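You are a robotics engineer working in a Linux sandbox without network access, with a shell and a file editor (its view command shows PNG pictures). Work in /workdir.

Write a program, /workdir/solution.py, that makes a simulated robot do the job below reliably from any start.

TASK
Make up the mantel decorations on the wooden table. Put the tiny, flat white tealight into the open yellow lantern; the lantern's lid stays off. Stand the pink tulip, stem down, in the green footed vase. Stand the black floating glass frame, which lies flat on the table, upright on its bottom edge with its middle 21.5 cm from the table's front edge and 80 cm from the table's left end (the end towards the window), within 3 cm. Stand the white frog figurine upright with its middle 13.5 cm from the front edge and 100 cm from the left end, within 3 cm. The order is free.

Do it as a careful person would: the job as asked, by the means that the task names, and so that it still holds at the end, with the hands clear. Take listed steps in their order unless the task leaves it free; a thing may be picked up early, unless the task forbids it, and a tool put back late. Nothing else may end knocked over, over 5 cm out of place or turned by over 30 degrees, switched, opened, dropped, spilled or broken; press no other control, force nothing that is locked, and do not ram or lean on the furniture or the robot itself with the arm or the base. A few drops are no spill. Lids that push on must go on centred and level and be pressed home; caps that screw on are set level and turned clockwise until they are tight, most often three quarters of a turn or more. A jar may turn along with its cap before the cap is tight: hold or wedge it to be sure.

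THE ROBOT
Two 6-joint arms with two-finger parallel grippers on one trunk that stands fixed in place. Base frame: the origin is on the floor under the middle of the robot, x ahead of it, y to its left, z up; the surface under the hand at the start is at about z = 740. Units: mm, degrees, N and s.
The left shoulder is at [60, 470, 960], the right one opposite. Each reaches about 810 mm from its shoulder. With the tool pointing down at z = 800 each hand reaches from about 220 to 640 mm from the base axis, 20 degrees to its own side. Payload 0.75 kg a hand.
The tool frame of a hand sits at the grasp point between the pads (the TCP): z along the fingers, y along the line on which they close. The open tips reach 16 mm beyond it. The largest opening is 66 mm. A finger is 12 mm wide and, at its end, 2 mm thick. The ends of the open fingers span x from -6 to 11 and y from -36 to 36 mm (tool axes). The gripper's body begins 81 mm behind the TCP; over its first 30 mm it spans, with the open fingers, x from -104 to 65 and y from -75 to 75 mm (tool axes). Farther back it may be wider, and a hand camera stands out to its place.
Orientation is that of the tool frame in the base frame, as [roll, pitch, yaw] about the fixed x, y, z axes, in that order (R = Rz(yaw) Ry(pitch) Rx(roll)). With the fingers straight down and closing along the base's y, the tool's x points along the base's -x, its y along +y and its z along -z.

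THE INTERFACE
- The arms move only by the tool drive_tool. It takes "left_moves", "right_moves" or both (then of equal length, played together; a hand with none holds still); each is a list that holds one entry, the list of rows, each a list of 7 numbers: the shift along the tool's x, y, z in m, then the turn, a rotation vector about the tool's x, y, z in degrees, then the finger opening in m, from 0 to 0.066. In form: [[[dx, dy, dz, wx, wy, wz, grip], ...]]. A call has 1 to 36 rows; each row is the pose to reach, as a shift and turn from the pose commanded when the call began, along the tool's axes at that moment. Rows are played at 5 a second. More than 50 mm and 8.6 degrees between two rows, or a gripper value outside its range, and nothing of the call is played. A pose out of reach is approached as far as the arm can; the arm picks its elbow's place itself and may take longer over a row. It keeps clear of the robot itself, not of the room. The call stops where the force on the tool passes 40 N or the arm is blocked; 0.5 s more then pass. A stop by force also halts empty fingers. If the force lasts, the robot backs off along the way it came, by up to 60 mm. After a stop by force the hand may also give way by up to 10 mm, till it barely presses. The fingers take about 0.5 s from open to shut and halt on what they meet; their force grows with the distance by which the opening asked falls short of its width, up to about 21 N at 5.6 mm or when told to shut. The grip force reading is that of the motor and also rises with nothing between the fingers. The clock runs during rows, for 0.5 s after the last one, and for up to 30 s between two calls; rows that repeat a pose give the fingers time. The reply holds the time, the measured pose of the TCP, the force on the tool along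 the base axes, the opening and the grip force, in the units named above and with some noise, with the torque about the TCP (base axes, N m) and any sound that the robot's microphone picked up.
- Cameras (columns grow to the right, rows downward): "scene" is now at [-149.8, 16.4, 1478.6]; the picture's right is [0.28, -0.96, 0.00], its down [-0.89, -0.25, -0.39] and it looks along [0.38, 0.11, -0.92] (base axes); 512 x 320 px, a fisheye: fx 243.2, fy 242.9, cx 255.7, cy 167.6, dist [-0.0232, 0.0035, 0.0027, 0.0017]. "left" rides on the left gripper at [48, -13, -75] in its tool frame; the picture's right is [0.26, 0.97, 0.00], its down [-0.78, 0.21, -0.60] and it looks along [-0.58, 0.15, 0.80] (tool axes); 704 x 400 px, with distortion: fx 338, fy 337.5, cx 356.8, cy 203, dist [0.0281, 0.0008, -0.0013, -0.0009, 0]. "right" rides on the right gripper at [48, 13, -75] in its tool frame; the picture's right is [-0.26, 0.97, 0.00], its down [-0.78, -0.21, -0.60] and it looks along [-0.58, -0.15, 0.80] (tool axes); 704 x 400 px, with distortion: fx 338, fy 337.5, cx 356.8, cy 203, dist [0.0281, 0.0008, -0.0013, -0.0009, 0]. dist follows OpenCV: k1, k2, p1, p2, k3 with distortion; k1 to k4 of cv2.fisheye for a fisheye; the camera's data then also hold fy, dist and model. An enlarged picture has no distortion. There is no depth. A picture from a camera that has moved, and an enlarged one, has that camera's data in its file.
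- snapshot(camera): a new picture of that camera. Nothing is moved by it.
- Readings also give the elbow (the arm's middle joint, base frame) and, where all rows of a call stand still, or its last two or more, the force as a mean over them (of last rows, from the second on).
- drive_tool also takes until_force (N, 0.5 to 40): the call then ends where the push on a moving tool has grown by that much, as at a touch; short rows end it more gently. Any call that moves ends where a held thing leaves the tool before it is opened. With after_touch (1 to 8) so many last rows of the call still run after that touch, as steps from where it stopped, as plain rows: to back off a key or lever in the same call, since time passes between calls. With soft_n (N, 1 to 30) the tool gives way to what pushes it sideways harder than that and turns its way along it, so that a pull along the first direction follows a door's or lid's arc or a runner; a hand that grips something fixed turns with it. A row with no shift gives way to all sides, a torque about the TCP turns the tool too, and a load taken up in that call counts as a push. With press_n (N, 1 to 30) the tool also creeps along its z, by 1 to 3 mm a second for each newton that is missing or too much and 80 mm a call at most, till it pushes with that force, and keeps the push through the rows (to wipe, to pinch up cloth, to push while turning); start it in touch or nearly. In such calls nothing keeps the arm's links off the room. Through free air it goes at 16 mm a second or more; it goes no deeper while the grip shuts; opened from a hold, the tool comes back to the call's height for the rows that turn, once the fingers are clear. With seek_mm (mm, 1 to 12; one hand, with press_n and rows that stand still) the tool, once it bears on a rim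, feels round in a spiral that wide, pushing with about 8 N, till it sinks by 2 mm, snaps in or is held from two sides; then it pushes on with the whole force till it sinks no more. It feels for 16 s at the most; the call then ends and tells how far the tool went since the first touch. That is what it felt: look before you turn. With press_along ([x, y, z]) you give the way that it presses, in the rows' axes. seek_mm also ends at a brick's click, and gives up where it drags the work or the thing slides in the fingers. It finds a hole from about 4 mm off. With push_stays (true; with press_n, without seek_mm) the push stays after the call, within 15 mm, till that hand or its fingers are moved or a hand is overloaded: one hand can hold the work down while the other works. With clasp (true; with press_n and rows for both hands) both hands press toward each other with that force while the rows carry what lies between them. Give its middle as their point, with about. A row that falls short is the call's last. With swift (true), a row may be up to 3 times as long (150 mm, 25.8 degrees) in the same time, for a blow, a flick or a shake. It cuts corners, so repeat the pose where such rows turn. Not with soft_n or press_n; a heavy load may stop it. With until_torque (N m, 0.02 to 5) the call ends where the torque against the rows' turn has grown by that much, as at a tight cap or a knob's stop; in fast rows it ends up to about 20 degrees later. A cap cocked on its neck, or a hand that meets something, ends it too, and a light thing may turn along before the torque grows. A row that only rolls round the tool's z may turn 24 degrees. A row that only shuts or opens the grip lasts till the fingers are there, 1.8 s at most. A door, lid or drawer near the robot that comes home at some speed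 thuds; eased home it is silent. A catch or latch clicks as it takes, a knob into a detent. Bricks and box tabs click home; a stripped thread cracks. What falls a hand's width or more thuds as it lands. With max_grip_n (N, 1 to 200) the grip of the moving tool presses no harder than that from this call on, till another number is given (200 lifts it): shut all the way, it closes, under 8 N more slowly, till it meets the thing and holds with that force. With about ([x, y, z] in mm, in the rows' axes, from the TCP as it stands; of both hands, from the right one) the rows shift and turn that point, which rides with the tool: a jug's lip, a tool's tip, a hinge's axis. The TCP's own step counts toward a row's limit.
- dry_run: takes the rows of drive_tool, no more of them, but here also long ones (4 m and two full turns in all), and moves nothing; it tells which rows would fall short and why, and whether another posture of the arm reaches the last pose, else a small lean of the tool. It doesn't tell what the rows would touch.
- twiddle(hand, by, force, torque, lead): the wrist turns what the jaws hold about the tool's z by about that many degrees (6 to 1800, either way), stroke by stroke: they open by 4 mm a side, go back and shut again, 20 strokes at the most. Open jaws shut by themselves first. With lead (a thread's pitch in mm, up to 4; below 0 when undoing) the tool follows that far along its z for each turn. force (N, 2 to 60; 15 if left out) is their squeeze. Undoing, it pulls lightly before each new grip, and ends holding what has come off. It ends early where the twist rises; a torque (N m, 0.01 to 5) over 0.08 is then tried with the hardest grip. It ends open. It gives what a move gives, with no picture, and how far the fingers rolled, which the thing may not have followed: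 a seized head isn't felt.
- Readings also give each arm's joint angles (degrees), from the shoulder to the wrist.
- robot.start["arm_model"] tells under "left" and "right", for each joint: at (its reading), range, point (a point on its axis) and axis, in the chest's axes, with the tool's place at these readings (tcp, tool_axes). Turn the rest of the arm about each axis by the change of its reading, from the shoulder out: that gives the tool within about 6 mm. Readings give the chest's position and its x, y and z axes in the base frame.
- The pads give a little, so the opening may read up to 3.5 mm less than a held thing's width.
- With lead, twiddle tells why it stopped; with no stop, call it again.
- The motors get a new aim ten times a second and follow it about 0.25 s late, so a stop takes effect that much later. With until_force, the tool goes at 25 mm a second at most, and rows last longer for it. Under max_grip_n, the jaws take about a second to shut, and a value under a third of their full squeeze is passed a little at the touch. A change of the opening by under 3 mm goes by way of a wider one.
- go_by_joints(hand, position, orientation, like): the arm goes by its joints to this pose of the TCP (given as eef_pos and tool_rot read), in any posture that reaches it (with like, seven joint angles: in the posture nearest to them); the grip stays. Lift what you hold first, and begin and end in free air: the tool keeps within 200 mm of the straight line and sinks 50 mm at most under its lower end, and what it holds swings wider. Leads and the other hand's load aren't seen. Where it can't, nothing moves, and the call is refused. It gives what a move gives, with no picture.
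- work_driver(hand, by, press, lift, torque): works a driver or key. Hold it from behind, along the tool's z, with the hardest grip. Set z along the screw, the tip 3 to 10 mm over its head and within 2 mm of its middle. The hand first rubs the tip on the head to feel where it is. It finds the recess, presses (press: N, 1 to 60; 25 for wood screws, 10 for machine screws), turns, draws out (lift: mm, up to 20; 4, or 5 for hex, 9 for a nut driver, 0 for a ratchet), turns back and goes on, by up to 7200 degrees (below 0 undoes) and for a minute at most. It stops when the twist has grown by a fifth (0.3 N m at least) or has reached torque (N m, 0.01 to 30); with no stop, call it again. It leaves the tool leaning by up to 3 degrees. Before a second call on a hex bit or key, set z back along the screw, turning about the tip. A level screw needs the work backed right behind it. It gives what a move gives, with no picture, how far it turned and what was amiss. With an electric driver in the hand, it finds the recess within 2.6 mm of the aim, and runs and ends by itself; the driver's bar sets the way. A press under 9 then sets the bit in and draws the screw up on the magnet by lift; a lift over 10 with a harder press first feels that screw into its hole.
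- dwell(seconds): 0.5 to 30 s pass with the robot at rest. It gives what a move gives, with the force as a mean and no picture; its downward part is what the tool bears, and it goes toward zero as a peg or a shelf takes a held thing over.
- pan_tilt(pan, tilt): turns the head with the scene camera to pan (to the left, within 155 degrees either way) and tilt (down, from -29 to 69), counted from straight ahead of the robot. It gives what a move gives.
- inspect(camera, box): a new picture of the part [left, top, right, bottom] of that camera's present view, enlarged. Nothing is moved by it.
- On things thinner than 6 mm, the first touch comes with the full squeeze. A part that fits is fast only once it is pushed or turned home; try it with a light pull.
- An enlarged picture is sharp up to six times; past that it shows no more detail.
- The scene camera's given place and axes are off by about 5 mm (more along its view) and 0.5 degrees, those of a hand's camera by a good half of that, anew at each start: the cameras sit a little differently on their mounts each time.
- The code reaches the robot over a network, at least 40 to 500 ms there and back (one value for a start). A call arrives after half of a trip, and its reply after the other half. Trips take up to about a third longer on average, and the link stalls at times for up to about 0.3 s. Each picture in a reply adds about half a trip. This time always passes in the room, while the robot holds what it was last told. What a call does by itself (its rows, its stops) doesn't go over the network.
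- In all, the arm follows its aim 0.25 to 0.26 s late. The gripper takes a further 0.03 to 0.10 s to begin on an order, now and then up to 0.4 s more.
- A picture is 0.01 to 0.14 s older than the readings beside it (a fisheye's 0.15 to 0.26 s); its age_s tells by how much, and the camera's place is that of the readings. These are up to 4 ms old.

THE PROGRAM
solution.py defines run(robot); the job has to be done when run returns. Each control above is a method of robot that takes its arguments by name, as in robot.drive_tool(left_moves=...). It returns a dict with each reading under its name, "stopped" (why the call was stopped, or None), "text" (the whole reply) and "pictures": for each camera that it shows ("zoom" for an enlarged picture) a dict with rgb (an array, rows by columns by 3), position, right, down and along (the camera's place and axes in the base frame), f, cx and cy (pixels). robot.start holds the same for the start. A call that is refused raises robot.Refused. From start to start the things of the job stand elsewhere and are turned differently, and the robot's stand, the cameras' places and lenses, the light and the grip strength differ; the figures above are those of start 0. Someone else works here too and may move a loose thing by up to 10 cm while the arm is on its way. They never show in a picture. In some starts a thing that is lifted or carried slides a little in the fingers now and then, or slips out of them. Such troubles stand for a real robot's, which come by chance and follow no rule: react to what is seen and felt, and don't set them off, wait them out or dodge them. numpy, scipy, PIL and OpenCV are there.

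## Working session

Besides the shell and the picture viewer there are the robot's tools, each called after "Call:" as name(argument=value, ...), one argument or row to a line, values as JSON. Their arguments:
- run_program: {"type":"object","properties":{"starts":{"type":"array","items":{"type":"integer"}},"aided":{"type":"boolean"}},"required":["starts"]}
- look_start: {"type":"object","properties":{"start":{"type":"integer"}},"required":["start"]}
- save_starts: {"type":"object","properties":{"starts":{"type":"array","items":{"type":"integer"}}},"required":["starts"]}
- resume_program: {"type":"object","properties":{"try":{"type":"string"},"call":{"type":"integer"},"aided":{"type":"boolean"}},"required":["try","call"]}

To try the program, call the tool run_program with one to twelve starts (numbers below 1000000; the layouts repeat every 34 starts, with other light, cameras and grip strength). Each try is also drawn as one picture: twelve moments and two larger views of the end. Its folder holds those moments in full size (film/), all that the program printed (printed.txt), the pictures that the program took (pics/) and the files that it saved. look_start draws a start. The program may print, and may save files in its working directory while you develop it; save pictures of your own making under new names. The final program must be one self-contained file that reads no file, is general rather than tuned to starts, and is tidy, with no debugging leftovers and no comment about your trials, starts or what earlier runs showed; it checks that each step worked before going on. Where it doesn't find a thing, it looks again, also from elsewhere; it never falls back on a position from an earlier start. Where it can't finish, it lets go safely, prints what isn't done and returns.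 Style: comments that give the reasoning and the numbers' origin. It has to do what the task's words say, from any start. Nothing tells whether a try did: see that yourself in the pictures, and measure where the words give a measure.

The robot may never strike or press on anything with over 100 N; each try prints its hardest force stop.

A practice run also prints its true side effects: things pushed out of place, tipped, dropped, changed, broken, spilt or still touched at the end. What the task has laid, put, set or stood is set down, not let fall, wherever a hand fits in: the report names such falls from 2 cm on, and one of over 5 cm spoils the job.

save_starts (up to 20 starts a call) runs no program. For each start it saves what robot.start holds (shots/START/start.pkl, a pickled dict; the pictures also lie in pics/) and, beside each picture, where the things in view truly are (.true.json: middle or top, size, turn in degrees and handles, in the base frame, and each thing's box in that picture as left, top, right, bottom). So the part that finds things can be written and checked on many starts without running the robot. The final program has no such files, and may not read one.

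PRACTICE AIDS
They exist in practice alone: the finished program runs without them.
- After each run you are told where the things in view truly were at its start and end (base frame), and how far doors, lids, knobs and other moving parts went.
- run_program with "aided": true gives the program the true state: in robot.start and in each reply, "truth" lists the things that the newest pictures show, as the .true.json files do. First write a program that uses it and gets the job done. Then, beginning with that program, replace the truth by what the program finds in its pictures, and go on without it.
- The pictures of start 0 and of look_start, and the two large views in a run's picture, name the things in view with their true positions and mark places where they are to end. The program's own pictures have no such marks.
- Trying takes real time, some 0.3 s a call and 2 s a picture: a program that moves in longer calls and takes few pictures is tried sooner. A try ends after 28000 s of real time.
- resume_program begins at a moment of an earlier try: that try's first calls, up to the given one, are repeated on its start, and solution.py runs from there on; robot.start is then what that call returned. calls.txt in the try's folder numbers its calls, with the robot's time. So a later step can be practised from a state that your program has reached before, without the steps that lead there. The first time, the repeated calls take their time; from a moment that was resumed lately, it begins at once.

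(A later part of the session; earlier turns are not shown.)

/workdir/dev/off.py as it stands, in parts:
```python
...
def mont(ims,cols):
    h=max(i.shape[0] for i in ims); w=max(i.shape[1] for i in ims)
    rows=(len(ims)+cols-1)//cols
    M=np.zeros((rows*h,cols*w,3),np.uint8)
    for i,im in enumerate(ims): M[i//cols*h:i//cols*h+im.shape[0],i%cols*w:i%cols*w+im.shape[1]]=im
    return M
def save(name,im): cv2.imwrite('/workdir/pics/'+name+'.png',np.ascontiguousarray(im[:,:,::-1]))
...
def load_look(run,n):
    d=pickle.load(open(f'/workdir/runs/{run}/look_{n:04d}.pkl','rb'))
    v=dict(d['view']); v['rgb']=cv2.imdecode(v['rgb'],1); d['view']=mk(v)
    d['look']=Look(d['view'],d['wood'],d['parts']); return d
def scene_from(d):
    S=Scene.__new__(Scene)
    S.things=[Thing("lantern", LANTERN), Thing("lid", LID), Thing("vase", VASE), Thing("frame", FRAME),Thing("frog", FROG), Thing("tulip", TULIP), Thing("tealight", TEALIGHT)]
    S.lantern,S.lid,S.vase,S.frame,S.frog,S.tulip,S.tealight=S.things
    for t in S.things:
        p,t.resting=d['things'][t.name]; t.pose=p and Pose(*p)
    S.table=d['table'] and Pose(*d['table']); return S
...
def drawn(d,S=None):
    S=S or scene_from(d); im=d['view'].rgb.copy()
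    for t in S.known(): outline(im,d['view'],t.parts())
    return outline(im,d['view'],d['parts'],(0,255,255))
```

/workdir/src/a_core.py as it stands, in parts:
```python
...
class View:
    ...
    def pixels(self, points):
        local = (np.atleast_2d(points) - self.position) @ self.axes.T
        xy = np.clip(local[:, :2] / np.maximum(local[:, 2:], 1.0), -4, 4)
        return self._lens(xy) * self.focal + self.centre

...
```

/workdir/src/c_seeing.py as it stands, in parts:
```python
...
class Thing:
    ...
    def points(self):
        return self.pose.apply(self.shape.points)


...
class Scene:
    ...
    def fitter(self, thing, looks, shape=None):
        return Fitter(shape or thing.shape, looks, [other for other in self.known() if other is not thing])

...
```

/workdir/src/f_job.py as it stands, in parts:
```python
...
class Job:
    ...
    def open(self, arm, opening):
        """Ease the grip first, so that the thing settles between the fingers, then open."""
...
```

```bash
cd /workdir; cut -c1-230 runs/019_start103/log.txt; echo; cut -c1-200 runs/019_start104/log.txt | head -50
```

```text
  154 #51  calib rms 0.30 n14 [ 2.2 -2.7  6.  -0.1 -0.2  0.6] [(array([-1. , -0.1,  0.2,  2.4, -0.4, -2. ]), array([ 1.9, -0.9, -0.8])), (array([ 1.1, -0.2,  0.5, -2.6, -2.1, -3.2]), array([-3.4,  0.1,  1. ]))]
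  154 #51  table [201.3 796.4] 0.40 true [205. 800.]
  154 #61     upd lantern seen err [-1.4 -0.9] moved 0 yaw 0
  154 #61     upd vase seen err [-1.  -0.9] moved 0 yaw 0
  154 #61     upd frame seen err [ 3.  -0.1] moved 0 yaw -90
  154 #61     upd frog seen err [6.  1.2] moved 0 yaw 1
  154 #61     upd tulip seen err [ 3.4 -0.6] moved 0 yaw 1
  154 #61     upd tealight seen err [1.6 0.7] moved 0 yaw 0
  154 #61  tealight_done  -> False (0s)
  197 #68        upd vase seen err [2.6 2. ] moved 5 yaw 0
  204 #73        upd vase seen err [3.1 1.7] moved 1 yaw 0
  210 #75    come_in tealight gap 16 tilt 20 n12 q[42, 20, 135, -30, 38, -37] miss [ 0.1 -1.2  0.2] F [ 3.8 -4.   5.8] -> True (24s)
  212 #76   take  -> left w 36.8 grasp [-1.4 -5.5 19.6] (53s)
  217 #77      held tealight in tool [ 1.2 -0.8 13.1] tilt 0 w 36.8 z 935
  226 #82   come_in lantern gap 18 tilt 20 n4 q[44, 28, 69, 0, 102, -1] miss [1.  0.9 2.1] F [ 17.5 -18.3   2.5] -> True (9s)
  228 #83   SOUND heard: thud
  228 #83      truth tealight [362.0, 181.0, 960.0] -> [363.0, 182.0, 753.0] yaw -32.0 tilt 0
  233 #86  put_tealight  -> None (80s)
  242 #90   look_down  -> True (11s)
  242 #90  tealight_done  -> True (13s)
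  242 #90  tulip_done  -> False (0s)
  242 #93       upd tulip seen err [7.3 0.2] moved 1 yaw 1
  256 #99        upd vase seen err [0.  3.9] moved 3 yaw 0
  256 #99        upd tulip seen err [ 3.1 -0.7] moved 4 yaw 1
  256 #99    come_in tulip gap 16 tilt 20 n12 q[25, 30, 114, -27, 20, -130] miss [ -4.8   0.2 173.5] F [-11.5   5.4  -0.7] -> False (6s)
  266 #106        upd vase seen err [0.4 3.8] moved 3 yaw 0
  276 #113        upd vase seen err [-0.  4.] moved 0 yaw 0
  282 #115    come_in tulip gap 15 tilt 20 n12 q[25, 30, 115, -27, 19, -130] miss [-0.1  1.   0.4] F [-9.6  4.3  6.9] -> True (21s)
  284 #116   take  -> left w 14.6 grasp [-5.5  0.   5.9] (59s)
  296 #119      held tulip in tool [-98.8   1.7 -29. ] tilt 88 w 14.6 z 937
  312 #122        upd vase seen err [-0.9 -0. ] moved 4 yaw 0
  312 #125     fit_held_tulip was [ 305.3  462.6 1089.4] true [[302.0, 466.0, 1086.0], 2] -> seen 0.80 pur 0.75 spill 0.01 mid [ 298.7  463.4 1088.9] tilt 2 (7s)
  312 #125    look_at_tulip  -> False (10s)
  312 #125   come_in vase gap 18 tilt 107 n13 q[-48, 17, 149, 78, 111, 15] miss [ -0.2   1.3 191.4] F [-1.   0.2  4. ] -> False (10s)
  317 #130     fit_held_tulip was [ 304.9  457.4 1090. ] true [[305.0, 460.0, 1088.0], 0] -> seen 0.83 pur 0.76 spill 0.00 mid [ 303.2  459.  1089.9] tilt 1 (8s)
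  317 #130    look_at_tulip  -> True (10s)
  322 #135     fit_held_tulip was [ 304.6  459.2 1074. ] true [[304.0, 462.0, 1071.0], 0] -> seen 0.83 pur 0.75 spill 0.00 mid [ 302.6  461.  1074.9] tilt 3 (8s)
  322 #135    look_at_tulip  -> False (10s)
  322 #135   come_in vase gap 15 tilt 108 n13 q[-46, 19, 147, 76, 112, 13] miss [ -0.2   0.8 176. ] F [3.3 0.2 6.5] -> False (23s)
  329 #141     fit_held_tulip was [ 303.8  456.9 1090.1] true [[301.0, 456.0, 1087.0], 2] -> seen 0.84 pur 0.76 spill 0.01 mid [ 303.3  458.7 1088.3] tilt 0 (8s)
  329 #141    look_at_tulip  -> True (11s)
  335 #146     fit_held_tulip was [ 304.6  457.8 1074.5] true [[302.0, 457.0, 1072.0], 2] -> seen 0.84 pur 0.75 spill 0.00 mid [ 303.   458.8 1073.8] tilt 0 (8s)
  335 #146    look_at_tulip  -> True (10s)
  344 #148       held tulip in tool [-97.1   5.3 -28.6] tilt 2 w 14.5 z 1000
  344 #148   come_in vase gap 12 tilt 110 n13 q[-45, 20, 146, 76, 114, 15] miss [1.8 2.2 2.7] F [-3.9 -3.  16.4] -> True (32s)
  349 #151       truth silk tulip [302.0, 460.0, 899.0] -> [305.0, 477.0, 896.0] yaw -172.0 tilt 12
  352 #152   release  -> None (9s)
  352 #152  put_tulip  -> None (185s)
  360 #153      truth silk tulip [303.0, 477.0, 896.0] -> [304.0, 472.0, 892.0] yaw -177.0 tilt 20
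  360 #154      upd vase seen err [1.3 3.2] moved 4 yaw 0
  363 #159  tulip_done  -> True (16s)
  371 #161  frame_done  -> False (7s)
  394 #176    come_in frame gap 18 tilt 0 n5 q[40, 48, 71, 0, 62, -50] miss [-0.7  0.7 -0.6] F [-0.6  0.6  4.4] -> True (23s)
  396 #177   take  -> right w 16.2 grasp [  0.7 104.2  17.6] (32s)
  409 #179      held frame in tool [ -0.2 106.3  13.3] tilt 2 w 16.3 z 960
  417 #184   release  -> None (14s)
  417 #184  put_frame  -> None (82s)
  424 #186      upd frame seen err [1.9 0.9] moved 5 yaw -89
  424 #186  frame_done  -> True (10s)
  424 #187  frog_done  -> False (3s)
  441 #197    come_in frog gap 18 tilt 0 n6 q[6, 9, 130, 0, 41, -85] miss [-0.6 -0.1  0.6] F [ 3.2 -0.3  6.9] -> True (22s)
  442 #198   take  -> right w 34.9 grasp [ 4.9 14.8 79.9] (36s)
  448 #199      held frog in tool [13.8 12.9 30.9] tilt 6 w 34.2 z 835
  452 #201       truth frog figurine [335.0, -200.0, 791.0] -> [333.0, -198.0, 790.0] yaw -90.0 tilt 4
  455 #203       truth frog figurine [333.0, -198.0, 790.0] -> [330.0, -199.0, 790.0] yaw -90.0 tilt 0
  457 #204   release  -> None (11s)
  457 #204  put_frog  -> None (65s)
  464 #207      upd frog seen err [4.9 0.1] moved 8 yaw 1
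  464 #207  frog_done  -> True (11s)
  475 #211   look_down  -> True (14s)
  475 #211  tealight_done  -> True (16s)
  483 #213      upd vase seen err [1.6 2.9] moved 0 yaw 0
  491 #218  tulip_done  -> True (30s)
  499 #220  frame_done  -> True (11s)
  499 #221  frog_done  -> True (3s)
  499 #221  real 794

  151 #51  calib rms 0.30 n14 [-0.8  4.7 -0.8 -0.2  0.  -0.7] [(array([-0.2, -0.4,  0.3,  3.2, -1.6,  2.7]), array([-0.2,  2.6, -6.8])), (array([-0.5, -0.1,  0.3, -0.3,  1.8, -1.4]), array([-3.6, -2.7
  151 #51  table [311.1 790.1] -0.70 true [305. 800.]
  151 #61     upd lantern seen err [-4.3 -9.5] moved 0 yaw 0
  151 #61     upd vase seen err [ 1.9 -9.2] moved 0 yaw 0
  151 #61     upd frame seen err [-5.1 -7.8] moved 0 yaw -91
  151 #61     upd frog seen err [-7.5 -5. ] moved 0 yaw 0
  151 #61     upd tulip seen err [ 5.5 -9.2] moved 0 yaw -0
  151 #61     upd tealight seen err [ 3.9 -5.9] moved 0 yaw 0
  151 #61  tealight_done  -> False (0s)
  192 #67        upd vase seen err [ 4.7 -4.2] moved 6 yaw 0
  200 #73        upd vase hidden err [ 4.7 -4.2] moved 0 yaw 0
  205 #75    come_in tealight gap 14 tilt 0 n11 q[9, 17, 138, 0, 25, -6] miss [ 1.7 -0.4 -0.3] F [-8.9  1.2  6.8] -> True (22s)
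  206 #76   take  -> left w 36.5 grasp [ 2.4  0.3 18.9] (50s)
  210 #77      held tealight in tool [7.7 4.6 9.8] tilt 0 w 36.5 z 904
  215 #78      follow miss left [-0.1  0.2  0.1 -0.1  0.   0.2] F [-24.6  16.2 -10.7] q [32. 33. 49. -0. 98.  1.]
  215 #80       upd lantern seen err [ 0.3 -7.9] moved 2 yaw 0
  217 #81       follow miss left [ 0.1  0.2 -0.5 -0.   0.2 -0.1] F [ 25.2 -16.6   7.7] q [32. 33. 52. -0. 95.  1.]
  217 #81       held tealight in tool [7.  8.  9.2] tilt 0 w 36.5 z 1008
  218 #82       follow miss left [ 0.  -0.2  0.4 -0.  -0.4  0. ] F [ 26.5 -16.6   6.8] q [32. 32. 53. -0. 94.  1.]
  218 #84       upd lantern seen err [ 0.  -7.7] moved 0 yaw 0
  223 #86   come_in lantern gap 16 tilt 1 n5 q[32, 32, 62, 0, 85, 1] miss [ 0.6 -0.2 -1. ] F [ 2.8 -1.9  6.4] -> True (17s)
  224 #87   SOUND heard: thud
  224 #87      truth tealight [494.0, 212.0, 948.0] -> [495.0, 212.0, 753.0] yaw 132.0 tilt 0
  229 #90      follow miss left [ 0.   0.2 -0.3  0.1  0.4 -0. ] F [-24.   15.2 -10.7] q [32. 33. 49. -0. 98.  1.]
  229 #90  put_tealight  -> None (85s)
  237 #94   look_down  -> True (8s)
  237 #94  tealight_done  -> True (10s)
  237 #94  tulip_done  -> False (0s)
  250 #103        upd lantern seen err [-1.1 -8.1] moved 0 yaw 0
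  250 #103        upd vase seen err [ 4.5 -5.9] moved 2 yaw 0
  257 #108        upd vase seen err [ 4.9 -5.3] moved 1 yaw 0
  257 #108    come_in tulip gap 18 tilt 0 n11 q[29, 26, 120, 0, 34, 29] miss [ 1.2 -3.1 47.9] F [13.  -7.8 -5.8] -> False (20s)
  257 #110       upd vase seen err [ 5.1 -5.5] moved 0 yaw 0
  268 #116        upd lantern seen err [-0.5 -7.3] moved 2 yaw 0
  268 #116        upd vase seen err [ 4.5 -5.4] moved 1 yaw 0
  268 #116    come_in tulip gap 18 tilt 0 n12 q[28, 28, 116, 0, 36, 28] miss [ -1.9   2.8 175.6] F [-13.1   5.5  -3.3] -> False (6s)
  276 #123        upd lantern seen err [-1.  -7.9] moved 1 yaw 0
  276 #123        upd vase seen err [ 4.5 -6.4] moved 1 yaw 0
  285 #130        upd vase seen err [ 4.8 -5.2] moved 1 yaw 0
  285 #130    come_in tulip gap 18 tilt 0 n11 q[29, 26, 120, 0, 34, 29] miss [ 1.3 -2.8 48. ] F [-4.6  1.7  5. ] -> False (19s)
  285 #132       upd vase seen err [ 5.3 -5.3] moved 1 yaw 0
  297 #138        upd lantern seen err [ 0.8 -6.8] moved 5 yaw 0
  297 #138        upd vase seen err [ 3.7 -5.5] moved 2 yaw 0
  305 #144        upd lantern seen err [ 1.  -8.4] moved 2 yaw 0
  305 #144        upd vase seen err [ 5.1 -5.3] moved 1 yaw 0
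  305 #144        upd tulip seen err [ 8.5 -7. ] moved 1 yaw -0
  305 #144    come_in tulip gap 18 tilt 15 n12 q[31, 25, 123, -23, 20, 52] miss [-2.3  0.5 47. ] F [-5.5  2.1 -1.9] -> False (17s)
  305 #145       upd tulip seen err [ 4.5 -7.8] moved 4 yaw 0
  305 #146       upd vase seen err [ 5.1 -5.3] moved 0 yaw 0
  317 #152        upd lantern seen err [-0.  -7.4] moved 1 yaw 0
```

```bash
cd /workdir && cut -c1-220 runs/019_start128/log.txt | head -120; cat dev/off.py
```

```text
  160 #51  calib rms 0.31 n14 [ 4.9 -0.3 -5.1 -0.4  0.  -0.3] [(array([-0. , -0.3,  0.3,  2. , -2.5,  3. ]), array([-2.1,  1.4,  2.8])), (array([-0.2,  0.1,  0.2, -0.8,  0.5, -5.2]), array([-0.1, -1.9,  3.1]))]
  160 #51  table [311.9 643.2] -0.40 true [305. 650.]
  160 #61     upd lantern seen err [-0.6 -5.5] moved 0 yaw 0
  160 #61     upd vase seen err [ 4.3 -6.7] moved 0 yaw 0
  160 #61     upd frame seen err [ 0.1 -5.3] moved 0 yaw -91
  160 #61     upd frog seen err [ 0.7 -4.1] moved 0 yaw 1
  160 #61     upd tulip seen err [10.6 -6. ] moved 0 yaw 0
  160 #61     upd tealight seen err [ 5.3 -4.1] moved 0 yaw 0
  160 #61  tealight_done  -> False (0s)
  204 #67        upd lantern seen err [ 5.1 -3.1] moved 3 yaw 0
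  209 #71        upd lantern seen err [ 3.2 -3.8] moved 2 yaw 0
  209 #71        upd tulip seen err [16.5 -6.2] moved 6 yaw 0
  218 #75    come_in tealight gap 18 tilt 20 n8 q[52, 39, 96, 6, 26, -13] miss [ 0.  -2.   0.1] F [-8.7 11.5  6.1] -> True (25s)
  219 #76   take  -> left w 36.3 grasp [-3.1  0.3 20.4] (56s)
  222 #77      held tealight in tool [ 6.1 -1.7  9.1] tilt 0 w 36.3 z 856
  228 #78      follow miss left [ 0.   0.4 -0.5 -0.3  0.2  0.4] F [-23.1  22.3 -12.5] q [44. 41. 35.  0. 83. -1.]
  228 #78      held tealight in tool [10.7  1.8 11.2] tilt 0 w 36.3 z 1029
  228 #80       upd lantern seen err [ 4.9 -6.3] moved 3 yaw 0
  228 #80       upd tulip seen err [11.7 -5.5] moved 5 yaw 0
  231 #84       upd lantern seen err [ 4.4 -5.9] moved 1 yaw 0
  237 #86       follow miss left [ 0.  -0.7  1.   0.2 -0.7  0. ] F [ 24.5 -23.3   5.6] q [44. 45. 37.  1. 78. -1.]
  239 #87       follow miss left [ 0.   0.1 -0.1 -0.4  0.2 -0.1] F [-23.5  23.9  -8.9] q [44. 46. 36. -0. 78. -1.]
  242 #89   come_in lantern gap 18 tilt 20 n5 q[44, 46, 38, 0, 76, -1] miss [ 1.2 -3.3  0.8] F [ 1.1 -0.1  6. ] -> True (27s)
  243 #90   SOUND heard: thud
  243 #90      truth tealight [507.0, 36.0, 958.0] -> [507.0, 37.0, 753.0] yaw -160.0 tilt 0
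  248 #93  put_tealight  -> None (100s)
  248 #94      upd lantern seen err [ 3.2 -5.2] moved 1 yaw 0
  258 #97   look_down  -> True (8s)
  258 #97  tealight_done  -> True (10s)
  258 #97  tulip_done  -> False (0s)
  272 #106        upd lantern seen err [ 4.8 -4.7] moved 2 yaw 0
  279 #111        upd lantern seen err [ 2.7 -7.1] moved 3 yaw 0
  286 #113    come_in tulip gap 18 tilt 0 n11 q[42, 42, 87, 0, 51, 43] miss [-0.9  0.6  0.7] F [-11.2  11.5   4.6] -> True (19s)
  287 #114       truth silk tulip [466.0, 159.0, 751.0] -> [465.0, 165.0, 752.0] yaw -83.0 tilt 87
  287 #114   take  -> left w 1.5 grasp [-168.4   -0.2   11.6] (35s)
  292 #115       held tulip in tool [-53.6  17.3   4. ] tilt 86 w 1.4 z 918
  300 #116       held tulip in tool [-54.2   6.9   5.7] tilt 87 w 1.4 z 869
  306 #119        truth silk tulip [388.0, 257.0, 751.0] -> [385.0, 256.0, 763.0] yaw -163.0 tilt 93
  307 #120        truth silk tulip [385.0, 256.0, 763.0] -> [384.0, 258.0, 752.0] yaw -176.0 tilt 87
  308 #121     STOPPED drive_tool stopped in row 1 (left hand): the force on the tool passed its limit at 50 N (the readings are from after the stop); the commanded pose is now the measured one
  313 #124    release  -> None (8s)
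  321 #126   lay  -> None (34s)
  321 #127       upd tulip seen err [ 3.4 -5.9] moved 16 yaw -81
  331 #133        upd tulip seen err [ 2.8 -5.6] moved 1 yaw -81
  341 #140        upd tulip seen err [ 2.9 -5.2] moved 0 yaw -81
  350 #143    come_in tulip gap 18 tilt 0 n11 q[43, 40, 89, 0, 50, 142] miss [-1.1  2.1 -1.5] F [ 4.5 -3.1  4.8] -> True (27s)
  351 #144       truth silk tulip [383.0, 258.0, 752.0] -> [380.0, 257.0, 755.0] yaw -172.0 tilt 89
  351 #144   take  -> left w 14.4 grasp [-0.9 -2.6  1.3] (40s)
  363 #147      held tulip in tool [-110.5    4.1    0.9] tilt 90 w 13.0 z 918
  370 #148      held tulip in tool [-107.2    1.7   -6.1] tilt 1 w 13.0 z 1189
  370 #152     fit_held_tulip was [ 535.6  308.4 1084.8] true [[528.0, 314.0, 1082.0], 1] -> seen 0.89 pur 0.63 spill 0.05 mid [ 535.1  310.7 1083.6] tilt 2 (8s)
  370 #152    look_at_tulip TROUBLE the tulip is not seen in the fingers
  370 #152   come_in TROUBLE the tulip is not seen in the fingers
  370 #152  put_tulip TROUBLE the tulip is not seen in the fingers
  388 #155      held tulip in tool [-109.3    5.9    1.8] tilt 90 w 13.0 z 758
  393 #158       truth silk tulip [376.0, 257.0, 757.0] -> [376.0, 258.0, 752.0] yaw -173.0 tilt 87
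  395 #159   release  -> None (7s)
  410 #172      upd tulip seen err [ 5.3 -5.5] moved 1 yaw -79
  410 #172  recover  -> None (56s)
  410 #172  tulip_done  -> False (0s)
  410 #173      upd tulip seen err [ 5.2 -5.8] moved 0 yaw -79
  410 #175       upd tulip seen err [ 5.2 -5.8] moved 0 yaw -79
  432 #181        upd tulip seen err [ 4.8 -5.8] moved 1 yaw -80
  440 #186        upd tulip seen err [ 4.6 -4.7] moved 1 yaw -80
  447 #188    come_in tulip gap 18 tilt 0 n11 q[43, 40, 90, 0, 50, 144] miss [-1.8  1.5 -1. ] F [ 2.8 -2.   5.8] -> True (29s)
  449 #189       truth silk tulip [376.0, 258.0, 752.0] -> [376.0, 257.0, 756.0] yaw -170.0 tilt 90
  449 #189   take  -> left w 13.6 grasp [ 0.4 -2.1  2.3] (52s)
  460 #192      held tulip in tool [-111.1    4.9   -0.1] tilt 90 w 13.2 z 919
  468 #193      held tulip in tool [-108.1    1.7   -7.4] tilt 2 w 13.2 z 1194
  468 #197     fit_held_tulip was [ 534.3  306.8 1088.4] true [[525.0, 316.0, 1085.0], 2] -> seen 0.83 pur 0.63 spill 0.05 mid [ 530.8  312.2 1088.6] tilt 3 (11s)
  468 #197    look_at_tulip TROUBLE the tulip is not seen in the fingers
  468 #197   come_in TROUBLE the tulip is not seen in the fingers
  468 #197  put_tulip TROUBLE the tulip is not seen in the fingers
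  486 #200      held tulip in tool [-109.3    5.5    0.8] tilt 90 w 13.2 z 756
  488 #201       truth silk tulip [374.0, 256.0, 756.0] -> [376.0, 257.0, 754.0] yaw -173.0 tilt 88
  492 #204   release  -> None (10s)
  507 #217      upd tulip seen err [ 6.1 -5.6] moved 1 yaw -81
  507 #217  recover  -> None (91s)
  507 #217  tulip_done  -> False (0s)
  507 #218      upd tulip seen err [ 5.9 -5.7] moved 0 yaw -81
  507 #220       upd tulip seen err [ 5.9 -5.8] moved 0 yaw -81
  531 #226        upd tulip seen err [ 4.7 -5. ] moved 2 yaw -81
  531 #226    come_in tulip gap 18 tilt 0 n11 q[43, 40, 90, 0, 50, 142] miss [  0.9  -1.1 158.8] F [-10.7  10.7  -0.1] -> False (8s)
  531 #227       upd tulip seen err [ 5.8 -5.6] moved 2 yaw -81
  545 #233        upd lantern seen err [ 4.7 -5.3] moved 3 yaw 0
  545 #233        upd tulip seen err [ 5.8 -5.8] moved 0 yaw -81
  551 #237        upd lantern seen err [ 4.  -6.2] moved 1 yaw 0
  551 #237        upd tulip seen err [ 5.8 -5.8] moved 0 yaw -81
  559 #240    come_in tulip gap 17 tilt 0 n10 q[43, 40, 90, 0, 50, -37] miss [-1.1 -1.2 -0.2] F [ 3.5 -3.   5.6] -> True (25s)
  561 #241       truth silk tulip [376.0, 258.0, 752.0] -> [374.0, 258.0, 755.0] yaw -171.0 tilt 89
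  561 #241   take  -> left w 13.5 grasp [ 1.1 -4.   3.3] (69s)
  572 #244      held tulip in tool [113.8  -5.9   3.1] tilt 89 w 13.4 z 905
  580 #245      held tulip in tool [109.4   2.1  -3.7] tilt 2 w 13.1 z 1194
  580 #249     fit_held_tulip was [ 533.   306.7 1087.9] true [[521.0, 313.0, 1084.0], 2] -> seen 0.79 pur 0.62 spill 0.06 mid [ 526.8  313.3 1085.6] tilt 4 (9s)
  580 #249    look_at_tulip TROUBLE the tulip is not seen in the fingers
  580 #249   come_in TROUBLE the tulip is not seen in the fingers
  580 #249  put_tulip TROUBLE the tulip is not seen in the fingers
  598 #252      held tulip in tool [111.6  -6.7   3.4] tilt 89 w 13.1 z 761
  600 #253       truth silk tulip [375.0, 256.0, 757.0] -> [375.0, 257.0, 752.0] yaw -174.0 tilt 87
  604 #256   release  -> None (8s)
  619 #269      upd lantern seen err [-0.6 -5.6] moved 5 yaw 0
  619 #269      upd tulip seen err [ 4.9 -5.5] moved 1 yaw -80
  619 #269  recover  -> None (63s)
  619 #269  tulip_done  -> False (0s)
  619 #270  frame_done  -> False (5s)
  658 #285    come_in frame gap 18 tilt 0 n5 q[20, 49, 68, 0, 63, -69] miss [-0.1  0.8 -0.1] F [-13.7  -4.2   4.3] -> True (17s)
  660 #286       truth floating frame [454.0, -280.0, 755.0] -> [457.0, -280.0, 755.0] yaw 90.0 tilt 90
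  660 #286   take  -> right w 16.4 grasp [ -0.6 106.1  19.8] (35s)
  664 #287   STOPPED drive_tool stopped in row 11 (right hand): the held thing left the tool; the commanded pose is now the measured one
  665 #288  put_frame TROUBLE the right arm was stopped: stopped in row 11 (right hand): the held thing left the tool; the commanded pose is now the measured one
  672 #293   release  -> None (4s)
  678 #304      upd frame seen err [ 0.8 -5.4] moved 16 yaw -91
  678 #304      upd tulip seen err [ 4.9 -5.5] moved 0 yaw -80
  678 #304  recover  -> None (31s)
  678 #305  frame_done  -> False (5s)
  716 #318    come_in frame gap 18 tilt 0 n5 q[20, 52, 62, 0, 66, -70] miss [-1.3  0.7 -1. ] F [-2.  -1.1  5.6] -> True (16s)
  718 #319       truth floating frame [467.0, -279.0, 755.0] -> [470.0, -279.0, 755.0] yaw 90.0 tilt 90
  718 #319   take  -> right w 16.2 grasp [ -0.9 105.   17.5] (37s)
  735 #321      held frame in tool [ -3.9 103.2  18.6] tilt 2 w 16.3 z 959
  743 #326   release  -> None (19s)
import sys,pickle,glob,os
exec(open('/workdir/src/a_core.py').read())
for f in sorted(glob.glob('/workdir/src/[b-y]_*.py')): exec(compile(open(f).read(),f,'exec'))
np.set_printoptions(linewidth=200,suppress=True,precision=1)
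def mk(d):
    v=View.__new__(View); v.__dict__.update(d); return v
def mont(ims,cols):
    h=max(i.shape[0] for i in ims); w=max(i.shape[1] for i in ims)
    rows=(len(ims)+cols-1)//cols
    M=np.zeros((rows*h,cols*w,3),np.uint8)
    for i,im in enumerate(ims): M[i//cols*h:i//cols*h+im.shape[0],i%cols*w:i%cols*w+im.shape[1]]=im
    return M
def save(name,im): cv2.imwrite('/workdir/pics/'+name+'.png',np.ascontiguousarray(im[:,:,::-1]))
def plane(v,O,A,B,ra,rb,s=2.5,grid=20,gamma=1.0):
    a=np.arange(ra[0],ra[1],1/s); b=np.arange(rb[0],rb[1],1/s)
    P=O+a[None,:,None]*A+b[:,None,None]*B
    im=sample(v.rgb,v.pixels(P.reshape(-1,3)).reshape(len(b),len(a),2))
    im=((im/255.)**gamma*255).astype(np.uint8); o=im.copy()
    for x in range(int(np.ceil(ra[0]/grid))*grid,ra[1],grid):
        c=int((x-ra[0])*s); cv2.line(o,(c,0),(c,len(b)),(255,0,0) if x==0 else (0,255,255),1)
    for x in range(int(np.ceil(rb[0]/grid))*grid,rb[1],grid):
        c=int((x-rb[0])*s); cv2.line(o,(0,c),(len(a),c),(255,0,0) if x==0 else (0,255,255),1)
    im=cv2.addWeighted(im,0.65,o,0.35,0)
    for x in range(int(np.ceil(ra[0]/grid))*grid,ra[1],grid): cv2.putText(im,str(x),(int((x-ra[0])*s)+1,10),0,0.35,(255,255,0))
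    for x in range(int(np.ceil(rb[0]/grid))*grid,rb[1],grid): cv2.putText(im,str(x),(0,int((x-rb[0])*s)-1),0,0.35,(255,255,0))
    return im
def load_look(run,n):
    d=pickle.load(open(f'/workdir/runs/{run}/look_{n:04d}.pkl','rb'))
    v=dict(d['view']); v['rgb']=cv2.imdecode(v['rgb'],1); d['view']=mk(v)
    d['look']=Look(d['view'],d['wood'],d['parts']); return d
def scene_from(d):
    S=Scene.__new__(Scene)
    S.things=[Thing("lantern", LANTERN), Thing("lid", LID), Thing("vase", VASE), Thing("frame", FRAME),Thing("frog", FROG), Thing("tulip", TULIP), Thing("tealight", TEALIGHT)]
    S.lantern,S.lid,S.vase,S.frame,S.frog,S.tulip,S.tealight=S.things
    for t in S.things:
        p,t.resting=d['things'][t.name]; t.pose=p and Pose(*p)
    S.table=d['table'] and Pose(*d['table']); return S
def outline(im,view,parts,col=(255,0,255)):
    m=cover(view,parts,0).astype(np.uint8); cs,_=cv2.findContours(m,cv2.RETR_LIST,cv2.CHAIN_APPROX_NONE); cv2.drawContours(im,cs,-1,col,1); return im
def drawn(d,S=None):
    S=S or scene_from(d); im=d['view'].rgb.copy()
    for t in S.known(): outline(im,d['view'],t.parts())
    return outline(im,d['view'],d['parts'],(0,255,255))
```

```bash
cd /workdir && ls runs/019_start128/look_015[0-3]* runs/019_start103/look_012*; python - <<'E'
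exec(open('dev/off.py').read())
ims=[]
for run,ns in (('019_start128',(150,152)),('019_start103',(123,125))):
    for n in ns:
        d=load_look(run,n); im=drawn(d); print(d['cam'],im.shape, d['view'].position); 
        ims.append(cv2.resize(im,None,fx=600/im.shape[0],fy=600/im.shape[0]))
save('a',mont(ims,2))
E
```

```text
runs/019_start103/look_0122.pkl
runs/019_start103/look_0123.pkl
runs/019_start103/look_0125.pkl
runs/019_start103/look_0127.pkl
runs/019_start103/look_0128.pkl
runs/019_start128/look_0150.pkl
runs/019_start128/look_0152.pkl
scene (512, 512, 3) [-124.8   -0.3 1491.6]
right (397, 704, 3) [ 476.2 -318.2 1152.9]
scene (512, 512, 3) [-127.4   -2.6 1502.8]
right (397, 704, 3) [ 468.5 -313.1 1153.9]
```

View /workdir/pics/a.png

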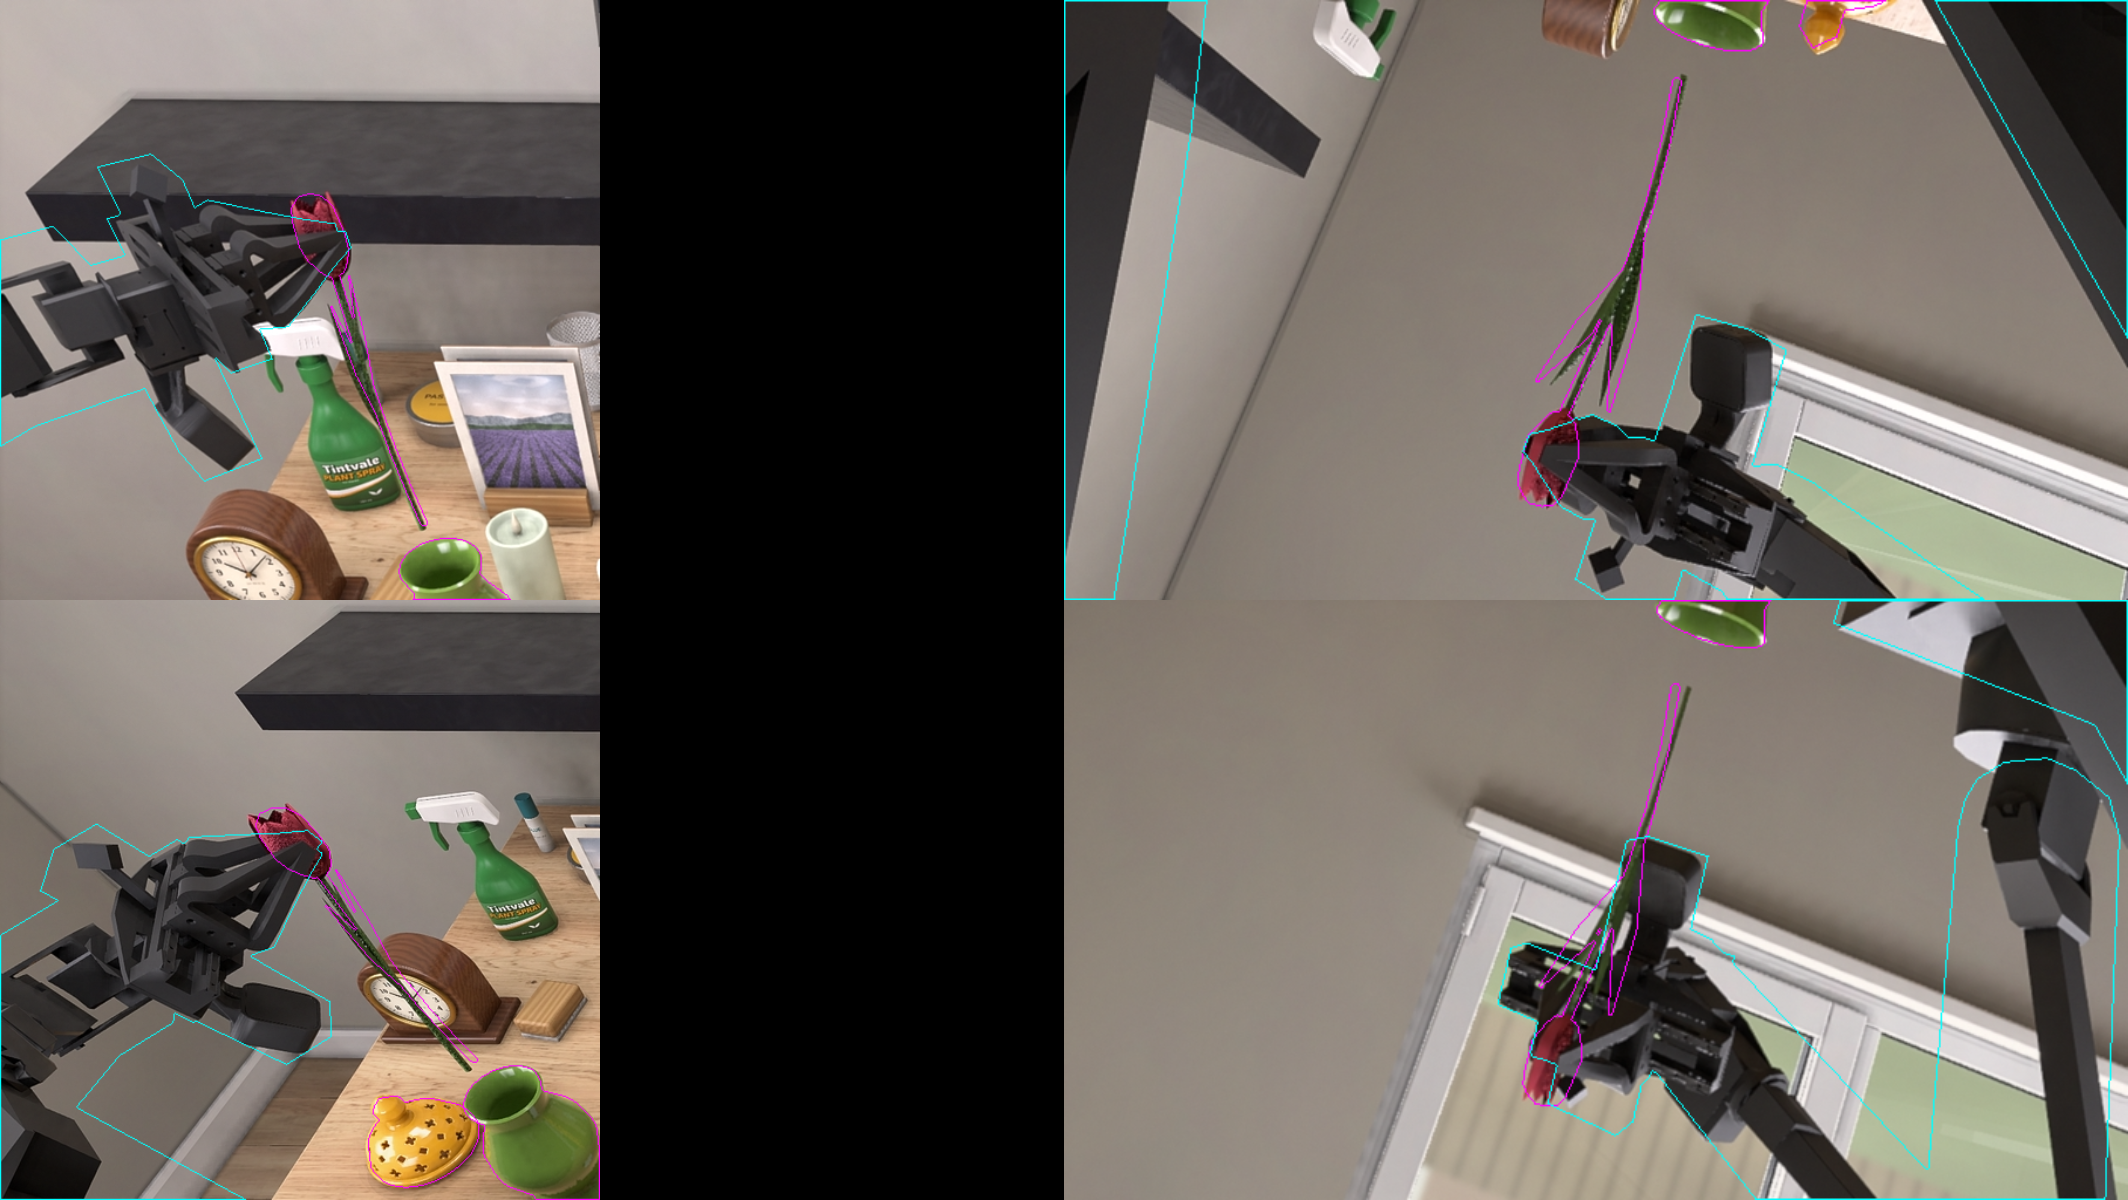

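```bash
cd /workdir && python - <<'E'
exec(open('dev/off.py').read())
np.set_printoptions(precision=2)
ims=[]
for run,ns in (('019_start128',(150,152)),('019_start103',(123,125))):
    ds=[load_look(run,n) for n in ns]; S=scene_from(ds[0])
    f=S.fitter(S.tulip,[d['look'] for d in ds])
    for d,(view,maps) in zip(ds,f.sources):
        print(d['cam'],d['wood'],d['look'].wood)
        uv=view.pixels(S.tulip.points()); lo=np.maximum(uv.min(0)-30,0).astype(int); hi=(uv.max(0)+30).astype(int)
        v=np.dstack([(maps['pink']+1)*127,(maps['green']+1)*127,np.zeros_like(maps['pink'])]).astype(np.uint8)
        for im in (view.rgb,v):
            c=im[lo[1]:hi[1],lo[0]:hi[0]]; ims.append(cv2.resize(c,None,fx=650/c.shape[0],fy=650/c.shape[0],interpolation=cv2.INTER_NEAREST))
save('a',mont(ims,4))
E
```

```text
scene [0.23 0.23 5.16] [0.23 0.23 5.16]
right None [0.12 0.13 4.55]
scene [0.22 0.24 5.05] [0.22 0.24 5.05]
right None [0.07 0.13 5.1 ]
```

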